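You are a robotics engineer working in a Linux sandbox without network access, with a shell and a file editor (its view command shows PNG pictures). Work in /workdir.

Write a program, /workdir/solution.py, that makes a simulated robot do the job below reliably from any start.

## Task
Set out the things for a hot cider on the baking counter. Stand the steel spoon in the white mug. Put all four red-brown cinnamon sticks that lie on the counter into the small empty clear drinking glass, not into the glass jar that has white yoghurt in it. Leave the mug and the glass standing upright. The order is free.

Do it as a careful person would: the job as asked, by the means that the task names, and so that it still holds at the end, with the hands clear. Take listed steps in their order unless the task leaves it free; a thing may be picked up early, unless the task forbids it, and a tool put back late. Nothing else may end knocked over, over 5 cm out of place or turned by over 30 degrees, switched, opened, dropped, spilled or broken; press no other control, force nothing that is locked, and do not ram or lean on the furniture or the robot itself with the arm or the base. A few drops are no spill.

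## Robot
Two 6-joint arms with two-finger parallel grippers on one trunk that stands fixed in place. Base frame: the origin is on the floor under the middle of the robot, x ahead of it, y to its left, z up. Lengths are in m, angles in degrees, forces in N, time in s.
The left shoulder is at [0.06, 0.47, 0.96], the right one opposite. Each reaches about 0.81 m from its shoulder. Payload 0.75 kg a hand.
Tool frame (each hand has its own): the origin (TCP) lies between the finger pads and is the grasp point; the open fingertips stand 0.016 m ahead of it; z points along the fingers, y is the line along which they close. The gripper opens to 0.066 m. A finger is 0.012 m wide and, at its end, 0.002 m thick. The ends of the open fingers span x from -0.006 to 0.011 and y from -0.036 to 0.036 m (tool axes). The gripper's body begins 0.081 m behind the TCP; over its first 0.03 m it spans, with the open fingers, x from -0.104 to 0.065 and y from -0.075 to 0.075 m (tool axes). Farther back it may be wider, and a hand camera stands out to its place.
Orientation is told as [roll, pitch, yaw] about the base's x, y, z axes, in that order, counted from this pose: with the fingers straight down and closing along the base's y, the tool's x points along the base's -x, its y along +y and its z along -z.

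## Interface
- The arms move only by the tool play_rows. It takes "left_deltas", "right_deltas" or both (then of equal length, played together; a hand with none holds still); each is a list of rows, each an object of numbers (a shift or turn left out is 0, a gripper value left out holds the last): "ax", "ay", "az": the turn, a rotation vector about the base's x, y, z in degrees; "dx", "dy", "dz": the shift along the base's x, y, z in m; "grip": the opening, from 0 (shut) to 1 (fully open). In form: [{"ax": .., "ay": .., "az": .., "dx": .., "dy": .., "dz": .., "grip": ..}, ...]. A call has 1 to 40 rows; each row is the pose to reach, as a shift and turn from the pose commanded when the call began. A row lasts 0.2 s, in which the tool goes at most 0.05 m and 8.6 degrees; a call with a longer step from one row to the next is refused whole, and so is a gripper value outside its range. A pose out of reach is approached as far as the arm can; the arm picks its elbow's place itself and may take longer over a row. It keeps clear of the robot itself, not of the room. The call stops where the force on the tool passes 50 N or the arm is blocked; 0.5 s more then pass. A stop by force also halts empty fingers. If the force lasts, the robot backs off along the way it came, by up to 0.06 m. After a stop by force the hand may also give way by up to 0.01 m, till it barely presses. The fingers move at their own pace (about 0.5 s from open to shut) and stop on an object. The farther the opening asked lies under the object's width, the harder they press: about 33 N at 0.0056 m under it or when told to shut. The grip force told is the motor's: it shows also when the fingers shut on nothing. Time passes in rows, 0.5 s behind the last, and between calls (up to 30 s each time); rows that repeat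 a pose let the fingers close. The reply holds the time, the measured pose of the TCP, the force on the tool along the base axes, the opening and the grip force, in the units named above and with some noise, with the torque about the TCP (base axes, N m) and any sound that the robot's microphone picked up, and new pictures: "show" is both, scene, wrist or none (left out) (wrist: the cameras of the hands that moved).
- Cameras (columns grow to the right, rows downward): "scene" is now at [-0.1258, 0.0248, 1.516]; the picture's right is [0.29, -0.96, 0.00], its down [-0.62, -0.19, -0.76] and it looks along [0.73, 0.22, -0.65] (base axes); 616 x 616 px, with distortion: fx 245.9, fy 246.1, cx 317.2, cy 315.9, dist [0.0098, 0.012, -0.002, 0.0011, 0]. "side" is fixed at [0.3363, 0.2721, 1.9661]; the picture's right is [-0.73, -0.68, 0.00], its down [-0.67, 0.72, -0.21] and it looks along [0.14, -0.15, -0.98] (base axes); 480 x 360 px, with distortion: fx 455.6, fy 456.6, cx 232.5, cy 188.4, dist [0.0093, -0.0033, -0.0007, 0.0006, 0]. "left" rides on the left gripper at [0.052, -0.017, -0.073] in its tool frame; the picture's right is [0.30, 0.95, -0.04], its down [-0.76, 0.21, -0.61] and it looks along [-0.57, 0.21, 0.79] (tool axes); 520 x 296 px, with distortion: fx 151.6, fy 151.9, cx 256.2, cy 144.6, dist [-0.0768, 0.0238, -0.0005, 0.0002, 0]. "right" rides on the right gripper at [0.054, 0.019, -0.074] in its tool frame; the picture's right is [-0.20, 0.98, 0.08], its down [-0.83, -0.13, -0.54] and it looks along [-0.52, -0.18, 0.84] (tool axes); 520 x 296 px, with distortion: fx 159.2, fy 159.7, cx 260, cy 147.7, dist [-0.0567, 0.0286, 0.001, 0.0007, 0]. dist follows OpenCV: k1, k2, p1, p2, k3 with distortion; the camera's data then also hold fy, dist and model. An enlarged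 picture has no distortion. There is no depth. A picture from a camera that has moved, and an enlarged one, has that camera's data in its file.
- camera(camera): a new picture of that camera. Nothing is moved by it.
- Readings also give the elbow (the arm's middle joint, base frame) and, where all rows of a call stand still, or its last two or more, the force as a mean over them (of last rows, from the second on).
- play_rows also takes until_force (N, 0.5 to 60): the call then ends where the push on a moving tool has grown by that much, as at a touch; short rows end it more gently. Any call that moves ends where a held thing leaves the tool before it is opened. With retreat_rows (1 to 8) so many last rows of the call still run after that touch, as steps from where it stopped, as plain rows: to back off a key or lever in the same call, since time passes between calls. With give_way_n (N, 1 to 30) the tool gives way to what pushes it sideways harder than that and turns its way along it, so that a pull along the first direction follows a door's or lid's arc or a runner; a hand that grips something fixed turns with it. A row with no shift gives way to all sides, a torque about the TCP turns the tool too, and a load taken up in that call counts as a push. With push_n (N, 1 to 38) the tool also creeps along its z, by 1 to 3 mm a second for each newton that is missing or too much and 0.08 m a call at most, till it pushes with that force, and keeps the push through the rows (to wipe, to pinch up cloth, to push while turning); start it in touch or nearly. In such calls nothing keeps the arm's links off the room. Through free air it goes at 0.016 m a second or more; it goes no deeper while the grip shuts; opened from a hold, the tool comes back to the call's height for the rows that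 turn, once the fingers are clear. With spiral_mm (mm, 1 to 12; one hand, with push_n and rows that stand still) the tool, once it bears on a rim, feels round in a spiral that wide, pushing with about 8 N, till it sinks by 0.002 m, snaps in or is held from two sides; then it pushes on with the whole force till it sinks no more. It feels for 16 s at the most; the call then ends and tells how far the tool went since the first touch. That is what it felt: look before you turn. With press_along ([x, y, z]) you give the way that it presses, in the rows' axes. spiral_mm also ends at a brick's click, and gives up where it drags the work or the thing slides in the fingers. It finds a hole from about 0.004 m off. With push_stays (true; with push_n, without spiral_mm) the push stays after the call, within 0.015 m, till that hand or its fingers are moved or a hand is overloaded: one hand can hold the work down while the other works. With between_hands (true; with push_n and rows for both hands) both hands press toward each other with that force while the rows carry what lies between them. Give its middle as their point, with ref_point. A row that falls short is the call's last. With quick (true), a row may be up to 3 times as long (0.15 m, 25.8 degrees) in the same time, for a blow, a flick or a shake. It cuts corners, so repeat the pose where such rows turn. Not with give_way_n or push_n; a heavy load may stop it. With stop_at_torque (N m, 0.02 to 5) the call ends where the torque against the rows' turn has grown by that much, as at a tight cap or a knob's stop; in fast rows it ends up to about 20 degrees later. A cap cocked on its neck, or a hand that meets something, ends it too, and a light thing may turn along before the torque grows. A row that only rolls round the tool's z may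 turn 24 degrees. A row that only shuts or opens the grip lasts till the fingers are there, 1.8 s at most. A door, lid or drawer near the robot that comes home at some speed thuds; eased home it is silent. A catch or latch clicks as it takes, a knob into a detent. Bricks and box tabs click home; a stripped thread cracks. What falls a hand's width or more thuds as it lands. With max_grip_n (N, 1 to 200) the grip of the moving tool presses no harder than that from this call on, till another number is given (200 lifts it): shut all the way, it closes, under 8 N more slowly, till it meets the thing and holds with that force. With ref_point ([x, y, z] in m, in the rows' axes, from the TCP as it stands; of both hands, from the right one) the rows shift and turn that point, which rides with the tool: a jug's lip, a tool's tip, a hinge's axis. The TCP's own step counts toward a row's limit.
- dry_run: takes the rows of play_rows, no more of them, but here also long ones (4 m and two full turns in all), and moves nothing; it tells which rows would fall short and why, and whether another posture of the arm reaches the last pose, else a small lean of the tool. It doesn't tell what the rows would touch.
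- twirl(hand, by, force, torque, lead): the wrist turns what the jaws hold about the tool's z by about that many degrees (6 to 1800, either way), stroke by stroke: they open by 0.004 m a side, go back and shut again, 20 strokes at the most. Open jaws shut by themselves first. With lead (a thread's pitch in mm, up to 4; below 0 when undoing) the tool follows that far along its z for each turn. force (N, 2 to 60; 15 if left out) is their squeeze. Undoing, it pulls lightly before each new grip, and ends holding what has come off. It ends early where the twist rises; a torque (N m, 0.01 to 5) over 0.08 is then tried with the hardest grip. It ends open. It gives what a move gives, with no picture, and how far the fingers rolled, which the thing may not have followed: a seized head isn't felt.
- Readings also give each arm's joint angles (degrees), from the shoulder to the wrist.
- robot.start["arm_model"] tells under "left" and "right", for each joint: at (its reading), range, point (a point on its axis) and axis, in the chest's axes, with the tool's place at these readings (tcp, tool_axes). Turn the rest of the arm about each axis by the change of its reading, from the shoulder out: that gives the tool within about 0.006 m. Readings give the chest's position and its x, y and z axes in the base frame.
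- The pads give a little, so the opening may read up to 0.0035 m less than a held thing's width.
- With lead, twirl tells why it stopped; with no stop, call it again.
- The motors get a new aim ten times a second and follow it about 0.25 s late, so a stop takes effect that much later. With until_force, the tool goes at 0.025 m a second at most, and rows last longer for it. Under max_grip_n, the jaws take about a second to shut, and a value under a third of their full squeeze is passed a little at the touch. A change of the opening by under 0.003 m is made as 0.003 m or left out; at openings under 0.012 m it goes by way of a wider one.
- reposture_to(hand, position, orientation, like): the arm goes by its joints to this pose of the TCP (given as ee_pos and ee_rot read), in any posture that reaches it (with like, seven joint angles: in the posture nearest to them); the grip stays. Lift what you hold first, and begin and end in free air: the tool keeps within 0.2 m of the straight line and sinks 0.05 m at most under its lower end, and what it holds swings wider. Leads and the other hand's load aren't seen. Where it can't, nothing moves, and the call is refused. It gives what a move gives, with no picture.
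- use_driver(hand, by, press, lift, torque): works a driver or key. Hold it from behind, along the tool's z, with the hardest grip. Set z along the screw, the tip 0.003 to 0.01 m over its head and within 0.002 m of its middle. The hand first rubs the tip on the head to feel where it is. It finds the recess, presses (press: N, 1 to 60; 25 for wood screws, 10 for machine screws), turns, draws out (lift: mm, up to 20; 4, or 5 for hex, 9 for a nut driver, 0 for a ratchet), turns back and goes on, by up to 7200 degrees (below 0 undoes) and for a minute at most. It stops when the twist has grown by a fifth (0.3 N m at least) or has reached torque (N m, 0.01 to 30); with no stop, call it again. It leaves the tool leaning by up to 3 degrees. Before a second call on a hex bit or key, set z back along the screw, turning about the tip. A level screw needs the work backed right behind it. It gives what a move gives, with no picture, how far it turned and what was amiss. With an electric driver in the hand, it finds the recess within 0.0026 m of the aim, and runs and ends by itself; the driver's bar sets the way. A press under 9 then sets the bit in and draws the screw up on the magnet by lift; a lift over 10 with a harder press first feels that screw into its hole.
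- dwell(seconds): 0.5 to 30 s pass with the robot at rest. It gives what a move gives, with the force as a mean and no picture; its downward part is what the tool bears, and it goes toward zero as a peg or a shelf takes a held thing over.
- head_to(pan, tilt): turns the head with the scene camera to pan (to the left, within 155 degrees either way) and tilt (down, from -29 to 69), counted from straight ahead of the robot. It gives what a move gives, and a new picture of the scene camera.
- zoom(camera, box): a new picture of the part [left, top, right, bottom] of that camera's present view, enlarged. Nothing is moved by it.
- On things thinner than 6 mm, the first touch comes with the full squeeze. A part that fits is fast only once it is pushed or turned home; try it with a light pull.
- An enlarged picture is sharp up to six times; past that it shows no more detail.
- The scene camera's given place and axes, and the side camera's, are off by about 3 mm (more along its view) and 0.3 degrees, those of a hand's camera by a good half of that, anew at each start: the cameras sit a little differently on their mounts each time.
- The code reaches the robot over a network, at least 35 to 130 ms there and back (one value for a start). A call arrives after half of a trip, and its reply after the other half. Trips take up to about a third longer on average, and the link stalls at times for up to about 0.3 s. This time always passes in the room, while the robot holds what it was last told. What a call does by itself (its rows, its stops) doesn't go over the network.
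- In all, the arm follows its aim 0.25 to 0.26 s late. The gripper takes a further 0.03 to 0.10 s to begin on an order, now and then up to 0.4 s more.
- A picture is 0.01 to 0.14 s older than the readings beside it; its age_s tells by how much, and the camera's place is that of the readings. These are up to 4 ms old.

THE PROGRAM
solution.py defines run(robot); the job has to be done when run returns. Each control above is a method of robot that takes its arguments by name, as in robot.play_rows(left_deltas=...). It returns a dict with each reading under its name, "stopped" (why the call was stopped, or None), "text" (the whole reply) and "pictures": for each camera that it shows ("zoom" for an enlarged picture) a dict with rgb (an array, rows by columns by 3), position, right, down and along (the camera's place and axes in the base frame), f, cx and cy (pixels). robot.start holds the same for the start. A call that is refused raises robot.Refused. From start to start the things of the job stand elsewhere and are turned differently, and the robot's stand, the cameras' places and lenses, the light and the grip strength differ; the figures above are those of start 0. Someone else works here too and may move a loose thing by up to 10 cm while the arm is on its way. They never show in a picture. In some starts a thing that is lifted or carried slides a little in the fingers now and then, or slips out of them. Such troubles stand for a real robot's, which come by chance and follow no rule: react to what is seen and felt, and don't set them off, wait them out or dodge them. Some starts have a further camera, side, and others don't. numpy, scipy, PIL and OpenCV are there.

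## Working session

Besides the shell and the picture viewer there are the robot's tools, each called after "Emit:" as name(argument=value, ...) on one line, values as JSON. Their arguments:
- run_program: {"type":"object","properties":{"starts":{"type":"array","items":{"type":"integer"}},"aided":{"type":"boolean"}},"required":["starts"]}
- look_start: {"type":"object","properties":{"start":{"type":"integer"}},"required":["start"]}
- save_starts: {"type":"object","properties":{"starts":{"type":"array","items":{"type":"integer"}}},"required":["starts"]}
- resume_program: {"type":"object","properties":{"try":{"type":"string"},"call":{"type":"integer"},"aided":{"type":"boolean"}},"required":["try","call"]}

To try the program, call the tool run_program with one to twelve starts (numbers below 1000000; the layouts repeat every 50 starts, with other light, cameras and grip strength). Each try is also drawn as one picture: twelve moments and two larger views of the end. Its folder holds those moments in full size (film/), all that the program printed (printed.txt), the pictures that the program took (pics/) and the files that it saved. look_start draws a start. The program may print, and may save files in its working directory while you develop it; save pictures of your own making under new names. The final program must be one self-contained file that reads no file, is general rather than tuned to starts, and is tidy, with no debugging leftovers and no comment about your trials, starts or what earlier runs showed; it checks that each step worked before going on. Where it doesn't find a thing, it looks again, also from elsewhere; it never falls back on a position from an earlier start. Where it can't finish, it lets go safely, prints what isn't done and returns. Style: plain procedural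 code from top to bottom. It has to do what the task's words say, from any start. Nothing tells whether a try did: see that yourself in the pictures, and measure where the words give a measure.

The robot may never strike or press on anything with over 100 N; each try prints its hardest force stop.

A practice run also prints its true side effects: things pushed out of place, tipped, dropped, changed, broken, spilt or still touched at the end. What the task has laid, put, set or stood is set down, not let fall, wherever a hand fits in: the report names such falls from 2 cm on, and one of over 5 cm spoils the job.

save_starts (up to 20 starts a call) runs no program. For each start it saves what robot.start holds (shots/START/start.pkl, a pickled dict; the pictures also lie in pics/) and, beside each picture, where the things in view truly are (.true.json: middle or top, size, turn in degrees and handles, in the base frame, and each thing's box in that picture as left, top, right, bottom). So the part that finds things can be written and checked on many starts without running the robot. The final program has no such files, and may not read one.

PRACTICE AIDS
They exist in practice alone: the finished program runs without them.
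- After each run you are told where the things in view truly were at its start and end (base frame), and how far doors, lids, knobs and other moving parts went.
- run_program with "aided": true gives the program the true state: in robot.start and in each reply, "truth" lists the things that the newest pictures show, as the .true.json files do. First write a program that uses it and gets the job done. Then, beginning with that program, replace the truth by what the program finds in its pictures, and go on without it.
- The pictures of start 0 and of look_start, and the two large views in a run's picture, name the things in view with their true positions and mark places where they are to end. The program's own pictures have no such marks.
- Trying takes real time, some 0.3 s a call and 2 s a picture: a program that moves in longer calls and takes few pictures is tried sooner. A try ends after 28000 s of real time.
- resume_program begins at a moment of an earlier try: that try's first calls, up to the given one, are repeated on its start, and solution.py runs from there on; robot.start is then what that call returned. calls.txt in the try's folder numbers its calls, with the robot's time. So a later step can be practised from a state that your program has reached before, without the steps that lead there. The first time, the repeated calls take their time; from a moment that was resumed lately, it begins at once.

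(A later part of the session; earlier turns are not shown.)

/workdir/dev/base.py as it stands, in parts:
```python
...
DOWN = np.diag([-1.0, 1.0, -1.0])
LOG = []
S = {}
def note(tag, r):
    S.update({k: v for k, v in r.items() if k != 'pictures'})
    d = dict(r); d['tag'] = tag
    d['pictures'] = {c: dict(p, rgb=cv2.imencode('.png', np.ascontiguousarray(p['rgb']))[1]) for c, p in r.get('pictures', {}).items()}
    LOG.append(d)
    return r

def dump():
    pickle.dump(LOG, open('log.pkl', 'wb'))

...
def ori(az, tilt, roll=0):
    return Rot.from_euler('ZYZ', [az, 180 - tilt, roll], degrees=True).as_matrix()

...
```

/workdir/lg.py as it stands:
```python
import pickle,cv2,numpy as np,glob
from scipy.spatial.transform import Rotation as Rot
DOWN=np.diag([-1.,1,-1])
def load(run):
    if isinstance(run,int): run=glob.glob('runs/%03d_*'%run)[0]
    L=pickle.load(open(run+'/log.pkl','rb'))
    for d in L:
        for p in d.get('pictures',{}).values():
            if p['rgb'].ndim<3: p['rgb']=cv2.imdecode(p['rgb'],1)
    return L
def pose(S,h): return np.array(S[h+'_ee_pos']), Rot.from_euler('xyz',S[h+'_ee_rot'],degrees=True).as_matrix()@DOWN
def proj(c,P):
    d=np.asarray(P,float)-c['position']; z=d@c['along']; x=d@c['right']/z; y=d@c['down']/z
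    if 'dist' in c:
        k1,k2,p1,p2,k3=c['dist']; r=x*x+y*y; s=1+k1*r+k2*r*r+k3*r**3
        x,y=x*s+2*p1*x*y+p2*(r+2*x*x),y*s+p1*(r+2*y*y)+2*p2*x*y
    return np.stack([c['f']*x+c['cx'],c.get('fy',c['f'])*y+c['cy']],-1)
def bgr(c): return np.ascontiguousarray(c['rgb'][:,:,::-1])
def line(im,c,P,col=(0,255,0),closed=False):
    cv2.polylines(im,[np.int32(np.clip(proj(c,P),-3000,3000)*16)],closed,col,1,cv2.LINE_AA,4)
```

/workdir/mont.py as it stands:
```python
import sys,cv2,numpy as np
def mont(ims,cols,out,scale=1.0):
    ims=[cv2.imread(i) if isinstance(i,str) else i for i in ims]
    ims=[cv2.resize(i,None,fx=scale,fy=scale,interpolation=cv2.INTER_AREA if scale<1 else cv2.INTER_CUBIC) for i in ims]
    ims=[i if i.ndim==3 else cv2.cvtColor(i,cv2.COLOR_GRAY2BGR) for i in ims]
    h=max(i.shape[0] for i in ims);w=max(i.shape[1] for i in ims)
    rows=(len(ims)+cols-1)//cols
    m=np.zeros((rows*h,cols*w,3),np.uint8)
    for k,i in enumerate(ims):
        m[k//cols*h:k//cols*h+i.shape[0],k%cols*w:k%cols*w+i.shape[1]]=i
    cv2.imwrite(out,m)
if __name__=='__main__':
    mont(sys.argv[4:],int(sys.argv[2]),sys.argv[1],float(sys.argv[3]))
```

View /workdir/v/a.png

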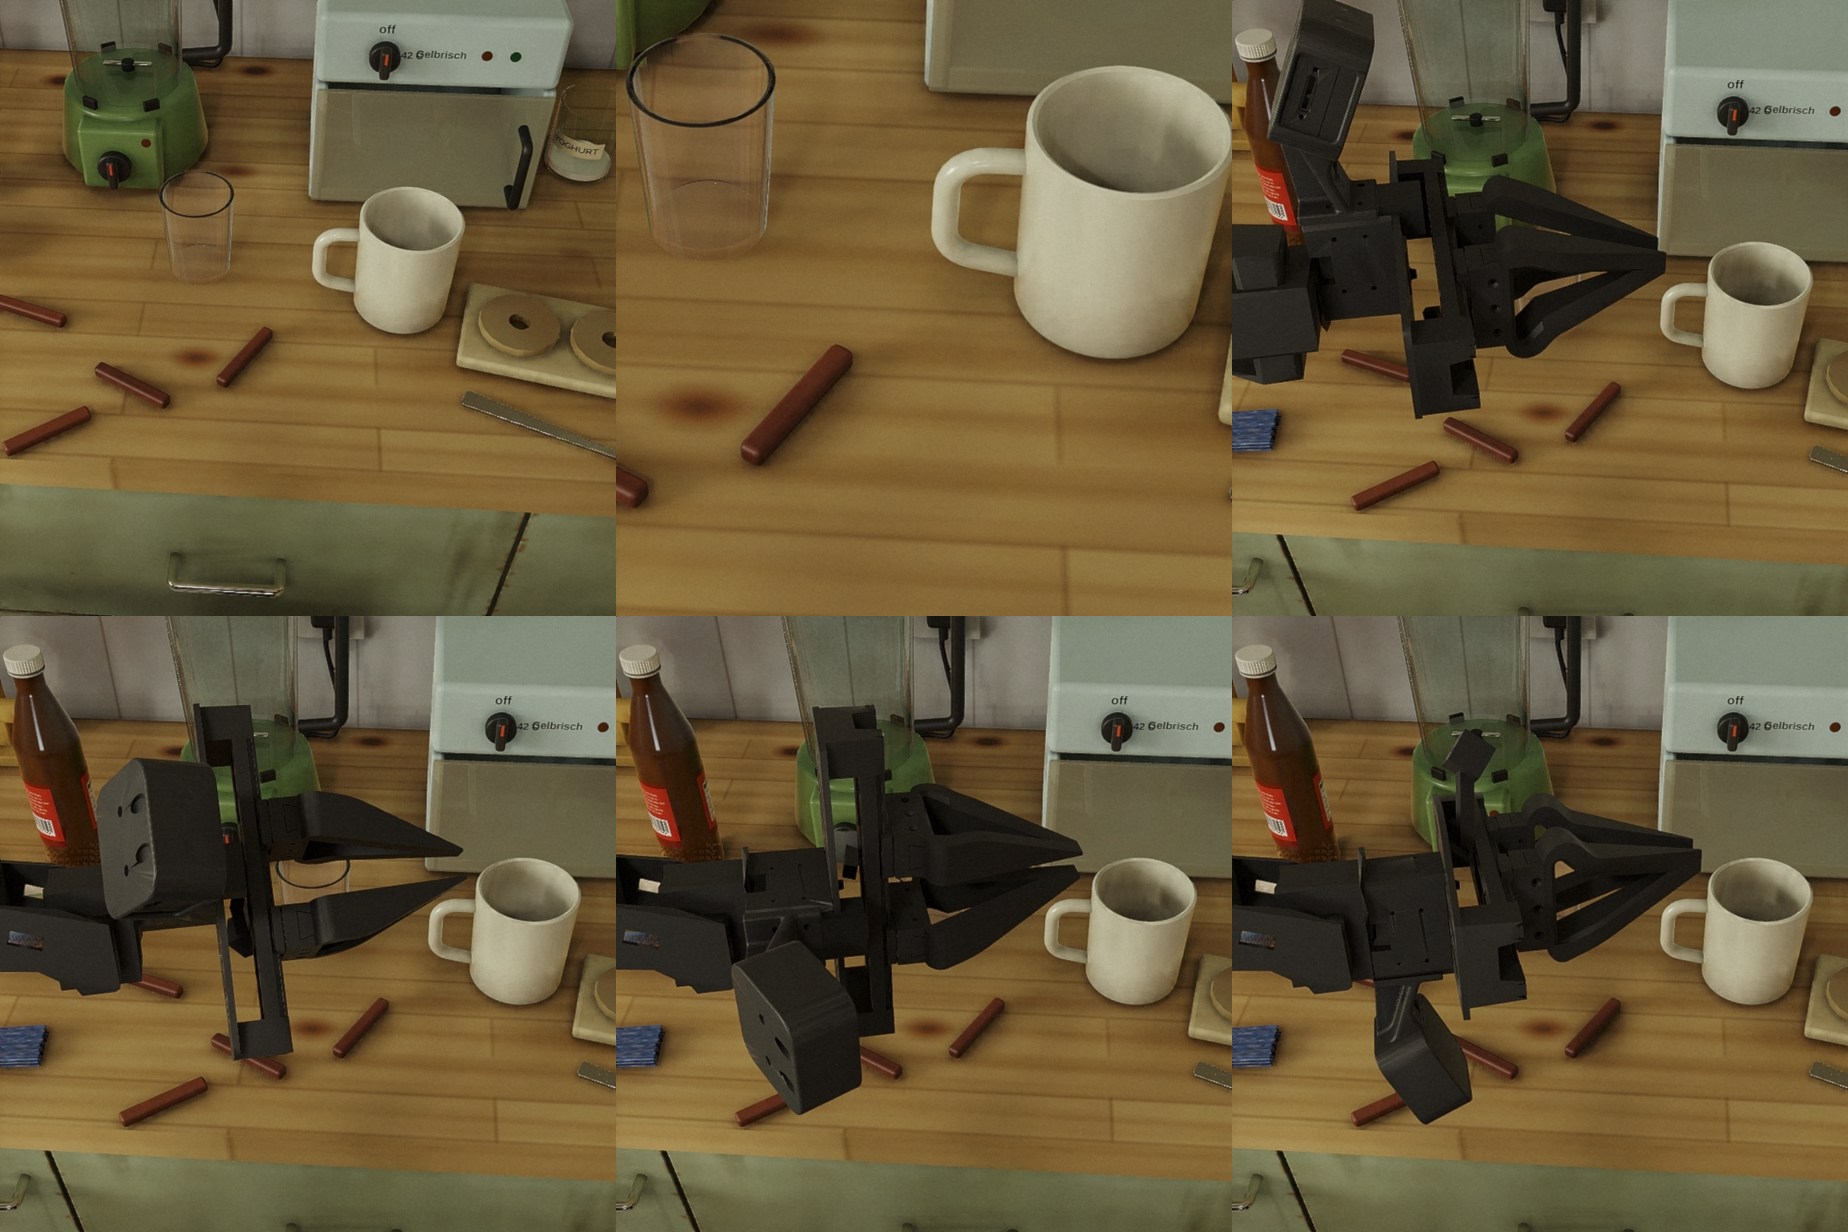

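```bash
cd /workdir; python3 - <<'E'
s=open('lg.py').read()
s=s.replace("    for d in L:\n","    st={}\n    for d in L:\n        st.update({k:v for k,v in d.items() if k.startswith(('left','right'))}); d.update(st)\n")
open('lg.py','w').write(s)
E
python3 - <<'E'
from lg import *
from mont import mont
L=load(2); ims=[]
for d in L:
    if d['tag'] in('g0','g1','g2','g3','g4','g5'):
        c=d['pictures']['zoom']; im=np.clip(bgr(c).astype(float)**0.7*6,0,255).astype(np.uint8); p,R=pose(d,'left'); g=d['left_finger_gap']/2
        print(d['tag'],np.round(R.T@(c['position']-p),3))
        for s in(-1,1):
            for z,xw,t in[(0.016,0.006,0.002),(-0.035,0.03,0.022)]:
                line(im,c,p+np.array([[-xw,s*g,z],[xw,s*g,z],[xw,s*(g+t),z],[-xw,s*(g+t),z]])@R.T,closed=True)
        line(im,c,p+np.array([[0,0,-0.15],[0,0,0],[0.02,0,0]])@R.T,(0,0,255))
        line(im,c,p+np.array([[0,-0.075,-0.081],[0,0.075,-0.081]])@R.T,(255,0,255))
        ims.append(im[50:550,:520])
mont(ims,3,'v/a.png')
E
```

```text
g0 [-0.25  -0.32  -0.109]
g1 [-0.403 -0.038 -0.102]
g2 [-0.309  0.259 -0.102]
g3 [-0.038  0.401 -0.1  ]
g4 [ 0.202  0.349 -0.101]
g5 [ 0.038 -0.4   -0.114]
```

View /workdir/v/a.png

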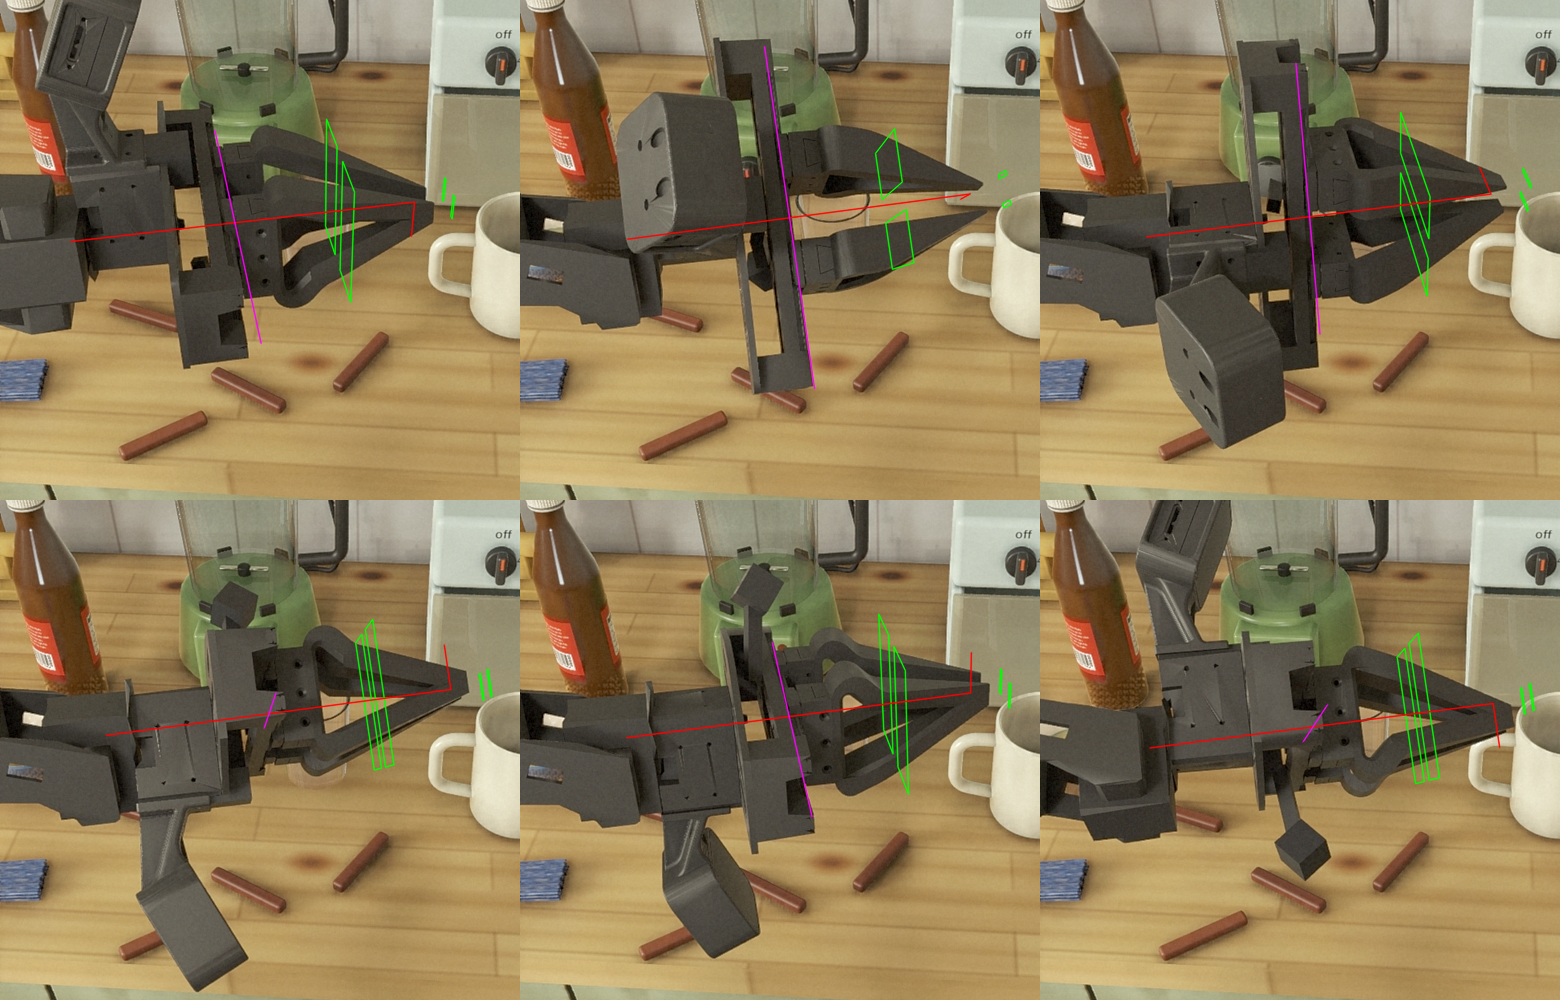

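```bash
cd /workdir; cat > dev/kin.py <<'E'

SHOULDER = {'left': np.array([0.06, 0.47, 0.96]), 'right': np.array([0.06, -0.47, 0.96])}
SIGNS = {'left': np.array([-1, 1, 1, -1, 1, -1]), 'right': np.ones(6)}
UPPER, UPPER_BEND, FORE, HAND = np.hypot(0.06, 0.3), np.arctan2(0.06, 0.3), 0.3, 0.2

def ry(a):
    c, s = np.cos(a), np.sin(a)
    return np.array([[c, 0, s], [0, 1, 0], [-s, 0, c]])

def rz(a):
    c, s = np.cos(a), np.sin(a)
    return np.array([[c, -s, 0], [s, c, 0], [0, 0, 1]])

def fk(h, q):
    a = np.radians(q)
    elbow = SHOULDER[h] + UPPER * (rz(a[0]) @ ry(a[1] + UPPER_BEND))[:, 2]
    F = rz(a[0]) @ ry(a[1] + a[2])
    R = F @ rz(a[3]) @ ry(a[4]) @ rz(a[5])
    return elbow + FORE * F[:, 2] + HAND * R[:, 2], R

def ik(h, p, R):
    w = p - HAND * R[:, 2] - SHOULDER[h]
    d = np.linalg.norm(w)
    c = (d * d - UPPER ** 2 - FORE ** 2) / (2 * UPPER * FORE)
    if abs(c) > 1:
        return None
    bend = np.arccos(c)
    q1 = np.arctan2(w[1], w[0])
    q2 = np.arccos(w[2] / d) - np.arctan2(FORE * np.sin(bend), UPPER + FORE * c) - UPPER_BEND
    q3 = bend + UPPER_BEND
    W = (rz(q1) @ ry(q2 + q3)).T @ R
    return np.degrees([q1, q2, q3, np.arctan2(W[1, 2], W[0, 2]), np.arccos(np.clip(W[2, 2], -1, 1)), np.arctan2(W[2, 1], -W[2, 0])])

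def joints(h, s=None):
    return np.delete((s or S)[h + '_joint angles'], 2) * SIGNS[h]
E
python3 - <<'E'
from lg import *
exec(open('dev/kin.py').read())
L=load(2)
for d in L[::4]:
    for h in ['left']:
        p,R=pose(d,h); q=joints(h,d); p2,R2=fk(h,q)
        print(np.round((p2-p)*1000,1),np.round(Rot.from_matrix(R2@R.T).as_rotvec(degrees=True),2), np.round(ik(h,p,R)-q,2))
p,R=pose(L[0],'right');print(ik('right',p,R)-joints('right',L[0]))
print(L[1]['text']); print(L[1].keys()); print(L[3]['text'])
E
```

```text
[ 0.4 -0.2 -0.5] [-0.03  0.03 -0.04] [-0.05 -0.02 -0.09  0.04  0.12 -0.07]
[ 0.5  0.3 -0.5] [0.08 0.09 0.03] [-0.   -0.11 -0.01 -0.09  0.02 -0.01]
[ 0.  -0.8 -0.3] [ 0.09 -0.05  0.07] [ 0.1  -0.15  0.13  0.19 -0.18 -0.25]
[ 0.5 -0.6 -0.2] [ 0.01 -0.    0.03] [-0.04 -0.14  0.1  -0.13 -0.04  0.13]
[ 0.7 -0.7 -0.1] [0.02 0.   0.09] [-0.02 -0.17  0.15  1.4  -0.   -1.41]
[ 0.1 -0.9 -0.5] [ 0.07  0.02 -0.02] [ 0.01 -0.18  0.12 -0.03  0.02  0.03]
[ 0.1 -0.9 -0.1] [ 0.07  0.04 -0.05] [-0.   -0.16  0.19  0.99  0.1  -0.97]
[-0.1 -0.8  0.4] [ 0.01 -0.09 -0.11] [-1.0000e-02 -1.3000e-01  2.0000e-01  3.4460e+01  1.4000e-01  3.2545e+02]
[ 0.7 -0.4  0.1] [-0.01  0.   -0.01] [-4.0000e-02 -1.4000e-01  1.6000e-01 -1.7995e+02  7.0770e+01  1.7992e+02]
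[ 0.4 -0.5 -0.2] [-0.01  0.11 -0.03] [ 0.0000e+00 -1.7000e-01  1.5000e-01 -1.7995e+02  1.2552e+02  1.8000e+02]
[ 0.3 -0.3 -0.2] [ 0.06  0.03 -0.04] [ 0.0000e+00 -1.2000e-01  1.0000e-01 -1.8000e+02  7.0350e+01  1.7996e+02]
[ 0.8 -0.4 -0.1] [ 0.07 -0.11 -0.01] [ 2.0000e-02 -1.4000e-01  1.2000e-01 -1.8016e+02  8.2060e+01  1.8005e+02]
[-0.0646555  -0.12909933  0.14523485 -0.00529984 -0.01610342  0.00143667]
t: 2.0
left_ee_pos: [0.3036, 0.4705, 1.2013]
left_ee_rot: [-0.7, 0.3, 0.1]
left_contact_force: [8.4, 0.0, 4.6]
left_moment: [0.08, -0.39, 0.09]
left_finger_gap: 0.0661
left_grasp_force: 0.1
left_joint angles: [-0.7, -15.4, 0.0, 78.5, 0.8, 117.3, -0.3]
left_elbow: [0.0381, 0.4701, 1.2649]
right_ee_pos: [0.2999, -0.4702, 1.157]
right_ee_rot: [-0.1, 0.5, 0.0]
right_contact_force: [0.0, -0.4, -0.8]
right_moment: [0.07, -0.25, 0.0]
right_finger_gap: 0.0661
right_grasp_force: 0.0
right_joint angles: [0.1, -19.3, 0.0, 91.0, -0.1, 108.8, 0.0]
right_elbow: [0.017, -0.4701, 1.263]
left joints allow a turn about the tool's z of: [170.0, -170.0]
chest position: [-0.0001, 0.0002, 0.9601]
chest axes: [[1.0, 0.0, 0.0], [0.0, 1.0, 0.0], [0.0, 0.0, 1.0]]
head pan, tilt: [1.7, 43.0]
dict_keys(['stopped', 'text', 't', 'left_ee_pos', 'left_ee_rot', 'left_contact_force', 'left_moment', 'left_finger_gap', 'left_grasp_force', 'left_joint angles', 'left_elbow', 'right_ee_pos', 'right_ee_rot', 'right_contact_force', 'right_moment', 'right_finger_gap', 'right_grasp_force', 'right_joint angles', 'right_elbow', "left joints allow a turn about the tool's z of", 'chest position', 'chest axes', 'head pan, tilt', 'truth', 'pictures', 'tag'])
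3.10 times; it has an f, cx and cy of its own
```

```bash
cd /workdir; cat > dev/e2.py <<'E'

CMD = {}
def play(robot, h, qs, grip=None, tag='play', **kw):
    p0, R0 = fk(h, CMD[h])
    rows = []
    for q in qs:
        p, R = fk(h, q)
        r = dict(zip(['dx', 'dy', 'dz', 'ax', 'ay', 'az'], map(float, np.r_[p - p0, Rot.from_matrix(R @ R0.T).as_rotvec(degrees=True)])))
        if grip is not None: r['grip'] = grip
        rows.append(r)
    r = note(tag, robot.play_rows(**{h + '_deltas': rows}, **kw))
    CMD[h] = np.array(qs[-1]); LOG[-1]['cmd'] = CMD[h]; LOG[-1]['h'] = h
    q = ik(h, *pose(h))
    print(tag, 'q', np.round(q, 1), 'q-cmd', np.round(q - CMD[h], 2), 'dp', np.round(1000 * (pose(h)[0] - fk(h, CMD[h])[0]), 1), 'z', S[h + '_ee_pos'][2], 'F', S[h + '_contact_force'], r['stopped'] or '')
    return r

def jmove(robot, h, q, **kw):
    n = 1
    while True:
        qs = [CMD[h] + (q - CMD[h]) * i / n for i in range(n + 1)]
        ps = [fk(h, x) for x in qs]
        if all(np.linalg.norm(a[0] - b[0]) < 0.04 and np.degrees(Rot.from_matrix(a[1] @ b[1].T).magnitude()) < 8 for a, b in zip(ps, ps[1:])): break
        n += 1
    return play(robot, h, qs[1:], **kw)

def run(robot):
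    np.set_printoptions(suppress=True, linewidth=200)
    note('start', robot.start)
    for h in ('left', 'right'): CMD[h] = ik(h, *pose(h))
    try:
        h = 'left'
        for p, R in [([0.33, 0.25, 0.98], ori(-70, 45)), ([0.52, 0.0, 1.1], ori(-25, 50, 170))]:
            q = ik(h, np.array(p), R); print(q)
            jmove(robot, h, ik(h, np.array([0.35, 0.2, 1.2]), ori(-40, 40)))
            jmove(robot, h, q, tag='big')
            jmove(robot, h, q, tag='again')
            for s in [0.3, 0.6, 0.9, 1.2, 1.6, 2, 3, 4, 3.5, 3, 2.5, 2, 1.5, 1, 0, -1, -2]:
                jmove(robot, h, q + s * np.array([1, -1, 1, 1, 1, 1]), tag='s%.1f' % s)
            # decaying wiggle
            play(robot, h, [q + a * np.array([1, -1, 1, 1, 1, 1]) for a in (1.5, 1.5, -1.2, -1.2, 0.9, 0.9, -0.6, -0.6, 0.3, 0.3, 0, 0)], tag='wiggle')
        jmove(robot, h, ik(h, np.array([0.35, 0.2, 1.2]), ori(-40, 40)))
        R = ori(-30, 45)
        jmove(robot, h, ik(h, np.array([0.37, 0.3, 0.96]), R), grip=0.4)
        for z in np.arange(0.94, 0.885, -0.005):
            jmove(robot, h, ik(h, np.array([0.37, 0.3, z]), R), tag='z%.3f' % z)
        note('zs', robot.zoom(camera='scene', box=[100, 260, 260, 420]))
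        note('zl', robot.camera(camera='left'))
        for z in np.arange(0.90, 0.96, 0.01):
            jmove(robot, h, ik(h, np.array([0.37, 0.3, z]), R), tag='z%.3f' % z)
        r = jmove(robot, h, ik(h, np.array([0.37, 0.3, 0.88]), R), tag='until', until_force=14)
        print(r['text'])
        r = note('zero', robot.play_rows(left_deltas=[{'dz': 0}])); print(S['left_ee_pos'], S['left_contact_force'])
        r = note('up', robot.play_rows(left_deltas=[{'dz': 0.04}])); print(S['left_ee_pos'], S['left_contact_force'])
        p = np.array([0.35, 0.2, 1.15]); R = ori(-40, 40, 60); q = ik(h, p, R)
        r = note('rep', robot.reposture_to(hand=h, position=list(p), orientation=list(Rot.from_matrix(R @ DOWN).as_euler('xyz', degrees=True)), like=list(np.insert(q * SIGNS[h], 2, 0))))
        print(r['text']); CMD[h] = q
        jmove(robot, h, q, tag='after')
    finally:
        dump()
E
cat dev/base.py dev/kin.py dev/e2.py > solution.py
```

```text
(no output)
```

Emit:
run_program(starts=[2], aided=true)

```text
start 2: the program crashed; ended at 42 s after 42 calls; force stops 0; side effects: none; picture: runs/003_start2/film.png
truly, at the start (base frame, m): spoon middle [0.332, -0.218, 0.907], turned -112.0 degrees; mug middle [0.475, -0.057, 0.953], turned 95.0 degrees; cinnamon stick middle [0.355, 0.147, 0.908], turned -116.0 degrees; glass middle [0.509, 0.11, 0.947], turned -55.0 degrees; cinnamon stick middle [0.431, 0.254, 0.908], turned -107.0 degrees; cinnamon stick middle [0.302, 0.205, 0.908], turned -54.0 degrees; cinnamon stick middle [0.395, 0.056, 0.908], turned -29.0 degrees; fruit dryer dial middle [0.573, -0.489, 1.106], turned to 0.0 degrees (shut 0.0, open 90.0); apple ring middle [0.415, -0.331, 0.92], turned 80.0 degrees; fruit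 dryer door middle [0.579, -0.584, 0.992], turned to 0.0 degrees (shut 0.0, open 110.0); apple ring middle [0.429, -0.254, 0.92], turned 80.0 degrees; apple board middle [0.429, -0.254, 0.91], turned -100.0 degrees; pastry brush middle [0.334, 0.428, 0.909], turned -82.0 degrees; oil dish middle [0.491, 0.376, 0.922], turned 59.0 degrees; apple ring middle [0.443, -0.178, 0.92], turned 80.0 degrees; blender dial middle [0.598, 0.207, 0.943], turned to 0.0 degrees (shut 0.0, open 70.0)
truly, at the end (base frame, m): spoon middle [0.332, -0.218, 0.907], turned -112.0 degrees; mug middle [0.475, -0.057, 0.953], turned 95.0 degrees; cinnamon stick middle [0.355, 0.147, 0.908], turned -116.0 degrees; glass middle [0.509, 0.11, 0.947], turned -55.0 degrees; cinnamon stick middle [0.431, 0.254, 0.908], turned -107.0 degrees; cinnamon stick middle [0.302, 0.205, 0.908], turned -54.0 degrees; cinnamon stick middle [0.395, 0.056, 0.908], turned -29.0 degrees; yoghurt maker dial middle [0.605, -0.048, 1.076], turned to 0.0 degrees (shut 0.0, open 90.0); yoghurt maker door middle [0.609, -0.103, 0.977], turned to 0.0 degrees (shut 0.0, open 110.0); yoghurt maker middle [0.701, -0.095, 1.008], turned -88.0 degrees; apple ring middle [0.443, -0.178, 0.92], turned 80.0 degrees; fruit dryer dial middle [0.573, -0.489, 1.106], turned to 0.0 degrees (shut 0.0, open 90.0); blender dial middle [0.598, 0.207, 0.943], turned to 0.0 degrees (shut 0.0, open 70.0); blender jug middle [0.693, 0.18, 1.083], turned -88.0 degrees; apple ring middle [0.429, -0.254, 0.92], turned 80.0 degrees; apple ring middle [0.415, -0.331, 0.92], turned 80.0 degrees
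truly, parts that move: fruit dryer dial turns from 0 (shut) to 90 (open) degrees: 0 at the start, 0 to 0 on the way, 0 at the end; fruit dryer door turns from 0 (shut) to 110 (open) degrees: 0 at the start, 0 to 0 on the way, 0 at the end; blender dial turns from 0 (shut) to 70 (open) degrees: 0 at the start, 0 to 0 on the way, 0 at the end; yoghurt maker dial turns from 0 (shut) to 90 (open) degrees: 0 at the start, 0 to 0 on the way, 0 at the end; yoghurt maker door turns from 0 (shut) to 110 (open) degrees: 0 at the start, 0 to 0 on the way, 0 at the end; blender whisk turns from 0 (shut) to 360 (open) degrees: -0 at the start, -0 to -0 on the way, -0 at the end
-2.48 -0.55  2.6   0.67] dp [  1.3  -5.4 -25.8] z 1.0828 F [21.7, -24.6, 6.9] 
s4.0 q [-47.9  34.5  45.5  27.8  63.1 142.8] q-cmd [-0.29  3.01 -1.73 -0.34  2.14  0.43] dp [  1.   -4.9 -25.2] z 1.0863 F [21.5, -23.8, 7.3] 
s3.5 q [-48.2  34.5  45.5  28.   63.3 142.4] q-cmd [-0.14  2.49 -1.23  0.31  2.78  0.49] dp [  1.2   0.8 -23.6] z 1.0864 F [-1.8, 2.8, -5.6] 
s3.0 q [-48.7  34.5  44.8  27.1  62.9 142.2] q-cmd [-0.05  2.05 -1.38 -0.05  2.95  0.76] dp [  0.4   1.8 -18.8] z 1.0898 F [-8.4, 10.2, -7.8] 
s2.5 q [-49.1  34.6  44.1  26.5  62.8 141.8] q-cmd [ 0.    1.67 -1.62 -0.13  3.33  0.85] dp [ -0.2   3.5 -13.7] z 1.0934 F [-13.0, 14.3, -7.8] 
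s2.0 q [-49.6  34.6  43.2  26.   62.4 141.3] q-cmd [ 0.02  1.18 -1.94 -0.13  3.38  0.84] dp [-0.5  4.3 -6.3] z 1.0994 F [-17.4, 20.5, -10.3] 
s1.5 q [-50.2  34.5  43.4  25.6  61.4 140.9] q-cmd [-0.05  0.56 -1.3  -0.01  2.9   0.96] dp [-1.7  4.6 -2.9] z 1.1013 F [-6.9, 7.6, -1.0] 
s1.0 q [-50.7  35.3  42.5  25.2  61.3 140.3] q-cmd [-0.08  0.8  -1.67  0.03  3.37  0.88] dp [-1.7  4.7 -3.9] z 1.0989 F [-13.9, 17.5, -6.6] 
s0.0 q [-51.8  36.2  41.7  24.3  60.3 139.2] q-cmd [-0.17  0.75 -1.5   0.15  3.34  0.79] dp [-2.2  4.4 -4.6] z 1.0954 F [-17.2, 23.1, -10.5] 
s-1.0 q [-52.7  37.3  40.7  23.3  59.3 138.1] q-cmd [-0.12  0.84 -1.52  0.13  3.38  0.67] dp [-1.7  4.6 -5.7] z 1.0915 F [-17.1, 23.9, -9.6] 
s-2.0 q [-53.8  38.2  39.9  22.4  58.  136.9] q-cmd [-0.16  0.72 -1.25  0.26  3.02  0.52] dp [-1.7  4.1 -5.7] z 1.0888 F [-15.0, 20.0, -7.2] 
Traceback (most recent call last):
  File "solution.py", line 118, in run
    play(robot, h, [q + a * np.array([1, -1, 1, 1, 1, 1]) for a in (1.5, 1.5, -1.2, -1.2, 0.9, 0.9, -0.6, -0.6, 0.3, 0.3, 0, 0)], tag='wiggle')
    ~~~~^^^^^^^^^^^^^^^^^^^^^^^^^^^^^^^^^^^^^^^^^^^^^^^^^^^^^^^^^^^^^^^^^^^^^^^^^^^^^^^^^^^^^^^^^^^^^^^^^^^^^^^^^^^^^^^^^^^^^^^^^^^^^^^^^^^^^^^
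  File "solution.py", line 89, in play
    r = note(tag, robot.play_rows(**{h + '_deltas': rows}, **kw))
                  ~~~~~~~~~~~~~~~^^^^^^^^^^^^^^^^^^^^^^^^^^^^^^^
Refused: row 1 steps farther than a row can; nothing moved
```

```bash
cd /workdir; cat runs/003*/printed.txt | grep -v "^right\|^chest\|^head" | sed 's/ q \[[^]]*\]//; s/  */ /g'
```

```text
[-21.45625842 -16.06021979 134.63006949 -53.15322172 41.47063894 83.67335387]
play q-cmd [ 0.33 0.93 -0.39 -1.3 0.67 0.49] dp [ 0.5 -3.1 -5.3] z 1.1947 F [9.0, -9.9, 11.6] 
big q-cmd [ 0.87 0.93 -0.95 0.47 2.76 0.04] dp [-1.4 0.6 -0.9] z 0.9791 F [13.9, -5.2, 0.3] 
again q-cmd [ 1. 0.82 -0.71 0.21 2.65 0.18] dp [-1.6 1.3 -1.3] z 0.9787 F [12.2, -5.1, 0.5] 
s0.3 q-cmd [ 0.92 1. -0.63 -0.31 2.35 0.33] dp [-1.1 0.4 -1.8] z 0.9775 F [13.1, -6.7, 0.0] 
s0.6 q-cmd [ 0.99 1.03 -0.42 -0.65 2.03 0.81] dp [-0.6 0.8 -2.6] z 0.976 F [12.8, -6.7, -1.5] 
s0.9 q-cmd [ 1.15 0.73 -0.2 -1. 1.73 0.99] dp [-0. 1.6 -1.6] z 0.9763 F [12.7, -7.0, -2.2] 
s1.2 q-cmd [ 0.92 0.91 -0.48 -0.25 1.91 0.34] dp [-0.4 1.2 -2.1] z 0.975 F [13.2, -7.3, -1.8] 
s1.6 q-cmd [ 1.04 0.86 -0.46 -0.63 1.89 1.01] dp [ 0.1 1.1 -1.2] z 0.9749 F [13.3, -6.3, -1.7] 
s2.0 q-cmd [ 0.67 0.67 -0.39 -0.22 1.45 0.13] dp [-0.4 0.6 -1.2] z 0.9739 F [12.2, -7.2, -2.6] 
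s3.0 q-cmd [ 0.87 0.82 -0.59 -0.46 1.93 0.4 ] dp [-0.3 0.4 -0.4] z 0.9722 F [12.8, -6.0, -1.2] 
s4.0 q-cmd [ 0.93 0.94 -0.92 0.11 2.29 -0.04] dp [-0. 0.8 0.1] z 0.97 F [12.2, -6.3, -1.8] 
s3.5 q-cmd [ 1.27 0.43 -0.3 0.01 2.3 0.81] dp [-1.9 3.1 -0.9] z 0.9704 F [8.2, -1.6, 0.9] 
s3.0 q-cmd [ 1.12 -0.17 0.28 0.16 2.16 0.84] dp [-4.9 3.8 -1.5] z 0.9711 F [-4.3, 5.2, -2.1] 
s2.5 q-cmd [ 1.04 -0.67 0.23 0.57 2.4 -0.23] dp [-5.9 4. 0.7] z 0.9746 F [-9.1, 5.6, -1.5] 
s2.0 q-cmd [ 1.09 -0.99 0.59 0.26 2.33 0.52] dp [-7.1 4.3 0.9] z 0.976 F [-10.8, 5.3, -1.8] 
s1.5 q-cmd [ 1.25 -0.79 0.44 0.19 2.55 0.69] dp [-6.4 4.5 0.8] z 0.9772 F [-10.2, 6.1, -1.2] 
s1.0 q-cmd [ 1.23 -0.83 0.55 0.27 2.33 0.43] dp [-6.2 5. 0.3] z 0.9779 F [-11.1, 5.8, -1.6] 
s0.0 q-cmd [ 1.24 -0.74 0.68 -0.1 2.15 1.06] dp [-5.9 4.9 -0.3] z 0.9797 F [-10.3, 6.0, -1.8] 
s-1.0 q-cmd [ 1.53 -0.51 0.62 -0.3 2.67 1.35] dp [-5.9 5.5 -1. ] z 0.9813 F [-11.2, 6.4, -1.2] 
s-2.0 q-cmd [ 1.21 -0.87 0.87 -0.25 2.03 1. ] dp [-6.1 5.3 -0.4] z 0.9841 F [-10.2, 7.7, -1.9] 
wiggle q-cmd [ 1.19 -0.01 0.23 -0.08 2.12 0.81] dp [-3.6 3.9 -1.7] z 0.9783 F [-1.6, 2.3, -3.8] 
[-51.60455849 35.46719878 43.18341781 24.15324631 56.97219363 138.41924793]
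play q-cmd [ 0.59 -0.7 0.87 -1.39 -0.26 0.99] dp [-2.6 2. -1.1] z 1.1989 F [-7.5, 8.4, -12.4] 
big q-cmd [-0.08 0.51 -0.75 -0.26 2.71 0.09] dp [-2.6 3.9 -6.6] z 1.0934 F [-14.7, 19.5, -8.0] 
again q-cmd [-0.09 0.56 -0.81 -0.17 2.68 0.13] dp [-2.3 3.8 -6.5] z 1.0935 F [-13.9, 19.6, -7.5] 
s0.3 q-cmd [-0.38 1.04 -1.73 -0.41 2.75 0.45] dp [-3.9 -0.7 -5.5] z 1.0953 F [-12.4, 14.5, -7.9] 
s0.6 q-cmd [-0.37 1.42 -2.53 -0.51 3.3 0.73] dp [-3.4 -0.9 -5.2] z 1.0965 F [-18.4, 22.6, -11.6] 
s0.9 q-cmd [-0.23 1.71 -2.71 -0.63 3.37 0.92] dp [-1.9 -0.5 -7.4] z 1.0951 F [-11.7, 13.4, -6.8] 
s1.2 q-cmd [-0.31 1.84 -2.19 -0.21 2.87 0.67] dp [ -1.4 -1.3 -11. ] z 1.0924 F [11.9, -15.5, 9.2] 
s1.6 q-cmd [-0.44 2.25 -2. -0.14 2.61 0.38] dp [ -1.5 -3.4 -16.3] z 1.0882 F [14.9, -18.0, 8.5] 
s2.0 q-cmd [-0.39 2.64 -2.11 -0.31 2.93 0.66] dp [ -1.1 -3.3 -20.6] z 1.0851 F [-3.7, 3.3, -6.4] 
s3.0 q-cmd [-0.27 3.4 -2.48 -0.55 2.6 0.67] dp [ 1.3 -5.4 -25.8] z 1.0828 F [21.7, -24.6, 6.9] 
s4.0 q-cmd [-0.29 3.01 -1.73 -0.34 2.14 0.43] dp [ 1. -4.9 -25.2] z 1.0863 F [21.5, -23.8, 7.3] 
s3.5 q-cmd [-0.14 2.49 -1.23 0.31 2.78 0.49] dp [ 1.2 0.8 -23.6] z 1.0864 F [-1.8, 2.8, -5.6] 
s3.0 q-cmd [-0.05 2.05 -1.38 -0.05 2.95 0.76] dp [ 0.4 1.8 -18.8] z 1.0898 F [-8.4, 10.2, -7.8] 
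s2.5 q-cmd [ 0. 1.67 -1.62 -0.13 3.33 0.85] dp [ -0.2 3.5 -13.7] z 1.0934 F [-13.0, 14.3, -7.8] 
s2.0 q-cmd [ 0.02 1.18 -1.94 -0.13 3.38 0.84] dp [-0.5 4.3 -6.3] z 1.0994 F [-17.4, 20.5, -10.3] 
s1.5 q-cmd [-0.05 0.56 -1.3 -0.01 2.9 0.96] dp [-1.7 4.6 -2.9] z 1.1013 F [-6.9, 7.6, -1.0] 
s1.0 q-cmd [-0.08 0.8 -1.67 0.03 3.37 0.88] dp [-1.7 4.7 -3.9] z 1.0989 F [-13.9, 17.5, -6.6] 
s0.0 q-cmd [-0.17 0.75 -1.5 0.15 3.34 0.79] dp [-2.2 4.4 -4.6] z 1.0954 F [-17.2, 23.1, -10.5] 
s-1.0 q-cmd [-0.12 0.84 -1.52 0.13 3.38 0.67] dp [-1.7 4.6 -5.7] z 1.0915 F [-17.1, 23.9, -9.6] 
s-2.0 q-cmd [-0.16 0.72 -1.25 0.26 3.02 0.52] dp [-1.7 4.1 -5.7] z 1.0888 F [-15.0, 20.0, -7.2] 
Traceback (most recent call last):
 File "solution.py", line 118, in run
 play(robot, h, [q + a * np.array([1, -1, 1, 1, 1, 1]) for a in (1.5, 1.5, -1.2, -1.2, 0.9, 0.9, -0.6, -0.6, 0.3, 0.3, 0, 0)], tag='wiggle')
 ~~~~^^^^^^^^^^^^^^^^^^^^^^^^^^^^^^^^^^^^^^^^^^^^^^^^^^^^^^^^^^^^^^^^^^^^^^^^^^^^^^^^^^^^^^^^^^^^^^^^^^^^^^^^^^^^^^^^^^^^^^^^^^^^^^^^^^^^^^^
 File "solution.py", line 89, in play
 r = note(tag, robot.play_rows(**{h + '_deltas': rows}, **kw))
 ~~~~~~~~~~~~~~~^^^^^^^^^^^^^^^^^^^^^^^^^^^^^^^
Refused: row 1 steps farther than a row can; nothing moved
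```

```bash
cd /workdir; cat >> dev/kin.py <<'E'

def jacobian(h, q):
    p, R = fk(h, q)
    cols = []
    for step in np.eye(6) * 0.01:
        p1, R1 = fk(h, q + step)
        cols.append(np.r_[p1 - p, Rot.from_matrix(R1 @ R.T).as_rotvec()] / np.radians(0.01))
    return np.array(cols).T
E
python3 - <<'E'
from lg import *
exec(open('dev/kin.py').read())
np.set_printoptions(suppress=True,linewidth=200)
L=load(3)
for d in L[1:]:
    h='left'; q=ik(h,*pose(d,h)); t=jacobian(h,q).T@np.r_[d['left_contact_force'],d['left_moment']]
    print(d['tag'].ljust(6),np.round(q,1),np.round(q-d['cmd'],1),np.round(t,2))
print(L[0]['left_ee_pos'],L[0]['left_ee_rot'])
E
```

```text
play   [-44.  -13.9  87.4   1.7  67.8  -4. ] [ 0.3  0.9 -0.4 -1.3  0.7  0.5] [-0.39 -1.12 -5.36 -0.2  -3.16 -0.08]
big    [-20.6 -15.1 133.7 -52.7  44.2  83.7] [ 0.9  0.9 -1.   0.5  2.8  0. ] [ 1.37  0.43 -4.11 -0.74 -2.07  0.04]
again  [-20.5 -15.2 133.9 -52.9  44.1  83.9] [ 1.   0.8 -0.7  0.2  2.7  0.2] [ 1.01  0.35 -3.69 -0.71 -1.72  0.03]
s0.3   [-20.2 -15.4 134.3 -53.2  44.1  84.3] [ 0.9  1.  -0.6 -0.3  2.4  0.3] [ 0.79  0.48 -3.97 -0.84 -1.84  0.05]
s0.6   [-19.9 -15.6 134.8 -53.2  44.1  85.1] [ 1.   1.  -0.4 -0.6  2.   0.8] [ 1.18  0.55 -3.78 -0.78 -2.41 -0.01]
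s0.9   [-19.4 -16.2 135.3 -53.3  44.1  85.6] [ 1.2  0.7 -0.2 -1.   1.7  1. ] [ 1.23  0.73 -3.57 -0.89 -2.48 -0.14]
s1.2   [-19.3 -16.3 135.3 -52.2  44.6  85.2] [ 0.9  0.9 -0.5 -0.2  1.9  0.3] [ 1.17  0.59 -3.9  -0.91 -2.55 -0.07]
s1.6   [-18.8 -16.8 135.8 -52.2  45.   86.3] [ 1.   0.9 -0.5 -0.6  1.9  1. ] [ 1.35  0.51 -3.89 -0.83 -2.57 -0.02]
s2.0   [-18.8 -17.4 136.2 -51.4  44.9  85.8] [ 0.7  0.7 -0.4 -0.2  1.4  0.1] [ 0.93  0.68 -3.45 -0.79 -2.41  0.  ]
s3.0   [-17.6 -18.2 137.  -50.6  46.4  87.1] [ 0.9  0.8 -0.6 -0.5  1.9  0.4] [ 1.37  0.33 -3.88 -0.94 -2.56 -0.13]
s4.0   [-16.5 -19.1 137.7 -49.   47.8  87.6] [ 0.9  0.9 -0.9  0.1  2.3 -0. ] [ 1.09  0.43 -3.59 -0.91 -2.45 -0.1 ]
s3.5   [-16.7 -19.1 137.8 -49.6  47.3  88. ] [ 1.3  0.4 -0.3  0.   2.3  0.8] [ 0.84  0.1  -2.46 -0.34 -1.1   0.07]
s3.0   [-17.3 -19.2 137.9 -50.   46.6  87.5] [ 1.1 -0.2  0.3  0.2  2.2  0.8] [0.12 0.8  2.6  0.99 0.99 0.1 ]
s2.5   [-17.9 -19.2 137.4 -50.1  46.4  85.9] [ 1.  -0.7  0.2  0.6  2.4 -0.2] [-0.7   0.55  3.76  1.03  1.89  0.07]
s2.0   [-18.4 -19.1 137.2 -50.9  45.8  86.2] [ 1.1 -1.   0.6  0.3  2.3  0.5] [-1.18  0.61  4.29  1.08  2.26  0.1 ]
s1.5   [-18.7 -18.4 136.6 -51.5  45.5  85.9] [ 1.2 -0.8  0.4  0.2  2.5  0.7] [-0.89  0.37  3.94  1.09  2.07  0.14]
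s1.0   [-19.2 -17.9 136.2 -51.9  44.8  85.1] [ 1.2 -0.8  0.5  0.3  2.3  0.4] [-1.14  0.54  4.36  1.07  2.29  0.07]
s0.0   [-20.2 -16.8 135.3 -53.3  43.6  84.7] [ 1.2 -0.7  0.7 -0.1  2.2  1.1] [-1.04  0.6   4.23  1.15  2.13  0.15]
s-1.0  [-20.9 -15.6 134.3 -54.5  43.1  84. ] [ 1.5 -0.5  0.6 -0.3  2.7  1.4] [-1.16  0.39  4.31  1.07  2.3   0.09]
s-2.0  [-22.3 -14.9 133.5 -55.4  41.5  82.7] [ 1.2 -0.9  0.9 -0.2  2.   1. ] [-0.64  0.54  4.35  1.22  1.98  0.15]
wiggle [-20.3 -16.1 134.9 -53.2  43.6  84.5] [ 1.2 -0.   0.2 -0.1  2.1  0.8] [ 0.26  1.23  2.03  0.54  0.29 -0.06]
play   [-43.8 -15.6  88.7   1.7  66.9  -3.5] [ 0.6 -0.7  0.9 -1.4 -0.3  1. ] [0.35 1.84 5.54 0.08 2.96 0.01]
big    [-51.7  36.   42.4  23.9  59.7 138.5] [-0.1  0.5 -0.7 -0.3  2.7  0.1] [ 2.21  2.31  5.58 -0.26  5.11 -0.08]
again  [-51.7  36.   42.4  24.   59.7 138.5] [-0.1  0.6 -0.8 -0.2  2.7  0.1] [ 2.69  2.1   5.38 -0.07  5.08 -0.07]
s0.3   [-51.7  36.2  41.7  24.   60.  139.2] [-0.4  1.  -1.7 -0.4  2.7  0.5] [ 0.83  2.35  4.51 -0.42  3.63 -0.07]
s0.6   [-51.4  36.3  41.3  24.2  60.9 139.7] [-0.4  1.4 -2.5 -0.5  3.3  0.7] [ 1.8   3.14  6.53 -0.51  5.43 -0.12]
s0.9   [-50.9  36.3  41.4  24.4  61.2 140.2] [-0.2  1.7 -2.7 -0.6  3.4  0.9] [ 0.77  1.68  3.81 -0.36  3.19 -0.06]
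s1.2   [-50.7  36.1  42.2  25.1  61.  140.3] [-0.3  1.8 -2.2 -0.2  2.9  0.7] [-1.64 -2.99 -4.96  0.17 -3.71 -0.09]
s1.6   [-50.4  36.1  42.8  25.6  61.2 140.4] [-0.4  2.3 -2.  -0.1  2.6  0.4] [-1.74 -2.43 -5.35  0.19 -4.57 -0.06]
s2.0   [-50.   36.1  43.1  25.8  61.9 141.1] [-0.4  2.6 -2.1 -0.3  2.9  0.7] [-0.25  3.15  2.73 -0.6   1.11 -0.04]
s3.0   [-48.9  35.9  43.7  26.6  62.6 142.1] [-0.3  3.4 -2.5 -0.5  2.6  0.7] [-2.68 -0.7  -5.98 -0.01 -6.38 -0.05]
s4.0   [-47.9  34.5  45.5  27.8  63.1 142.8] [-0.3  3.  -1.7 -0.3  2.1  0.4] [-2.8  -0.83 -6.07 -0.04 -6.27 -0.11]
s3.5   [-48.2  34.5  45.5  28.   63.3 142.4] [-0.1  2.5 -1.2  0.3  2.8  0.5] [ 0.62  3.2   2.68 -0.33  1.25  0.02]
s3.0   [-48.7  34.5  44.8  27.1  62.9 142.2] [-0.1  2.1 -1.4 -0.   3.   0.8] [ 1.33  3.19  4.29 -0.3   2.96  0.03]
s2.5   [-49.1  34.6  44.1  26.5  62.8 141.8] [ 0.   1.7 -1.6 -0.1  3.3  0.9] [ 1.35  2.62  5.01 -0.29  4.19  0.06]
s2.0   [-49.6  34.6  43.2  26.   62.4 141.3] [ 0.   1.2 -1.9 -0.1  3.4  0.8] [ 2.21  2.98  6.43 -0.25  5.59  0.05]
s1.5   [-50.2  34.5  43.4  25.6  61.4 140.9] [-0.   0.6 -1.3 -0.   2.9  1. ] [ 0.69 -0.41  1.55  0.1   2.11  0.06]
s1.0   [-50.7  35.3  42.5  25.2  61.3 140.3] [-0.1  0.8 -1.7  0.   3.4  0.9] [2.06 1.55 4.79 0.04 4.68 0.08]
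s0.0   [-51.8  36.2  41.7  24.3  60.3 139.2] [-0.2  0.8 -1.5  0.2  3.3  0.8] [ 2.68  3.14  6.72 -0.08  5.93  0.05]
s-1.0  [-52.7  37.3  40.7  23.3  59.3 138.1] [-0.1  0.8 -1.5  0.1  3.4  0.7] [2.76 2.85 6.59 0.01 6.08 0.05]
s-2.0  [-53.8  38.2  39.9  22.4  58.  136.9] [-0.2  0.7 -1.2  0.3  3.   0.5] [ 1.58  1.94  5.24 -0.08  4.99  0.07]
[0.2916, 0.2019, 1.1904] [0.5, 0.5, 0.0]
```

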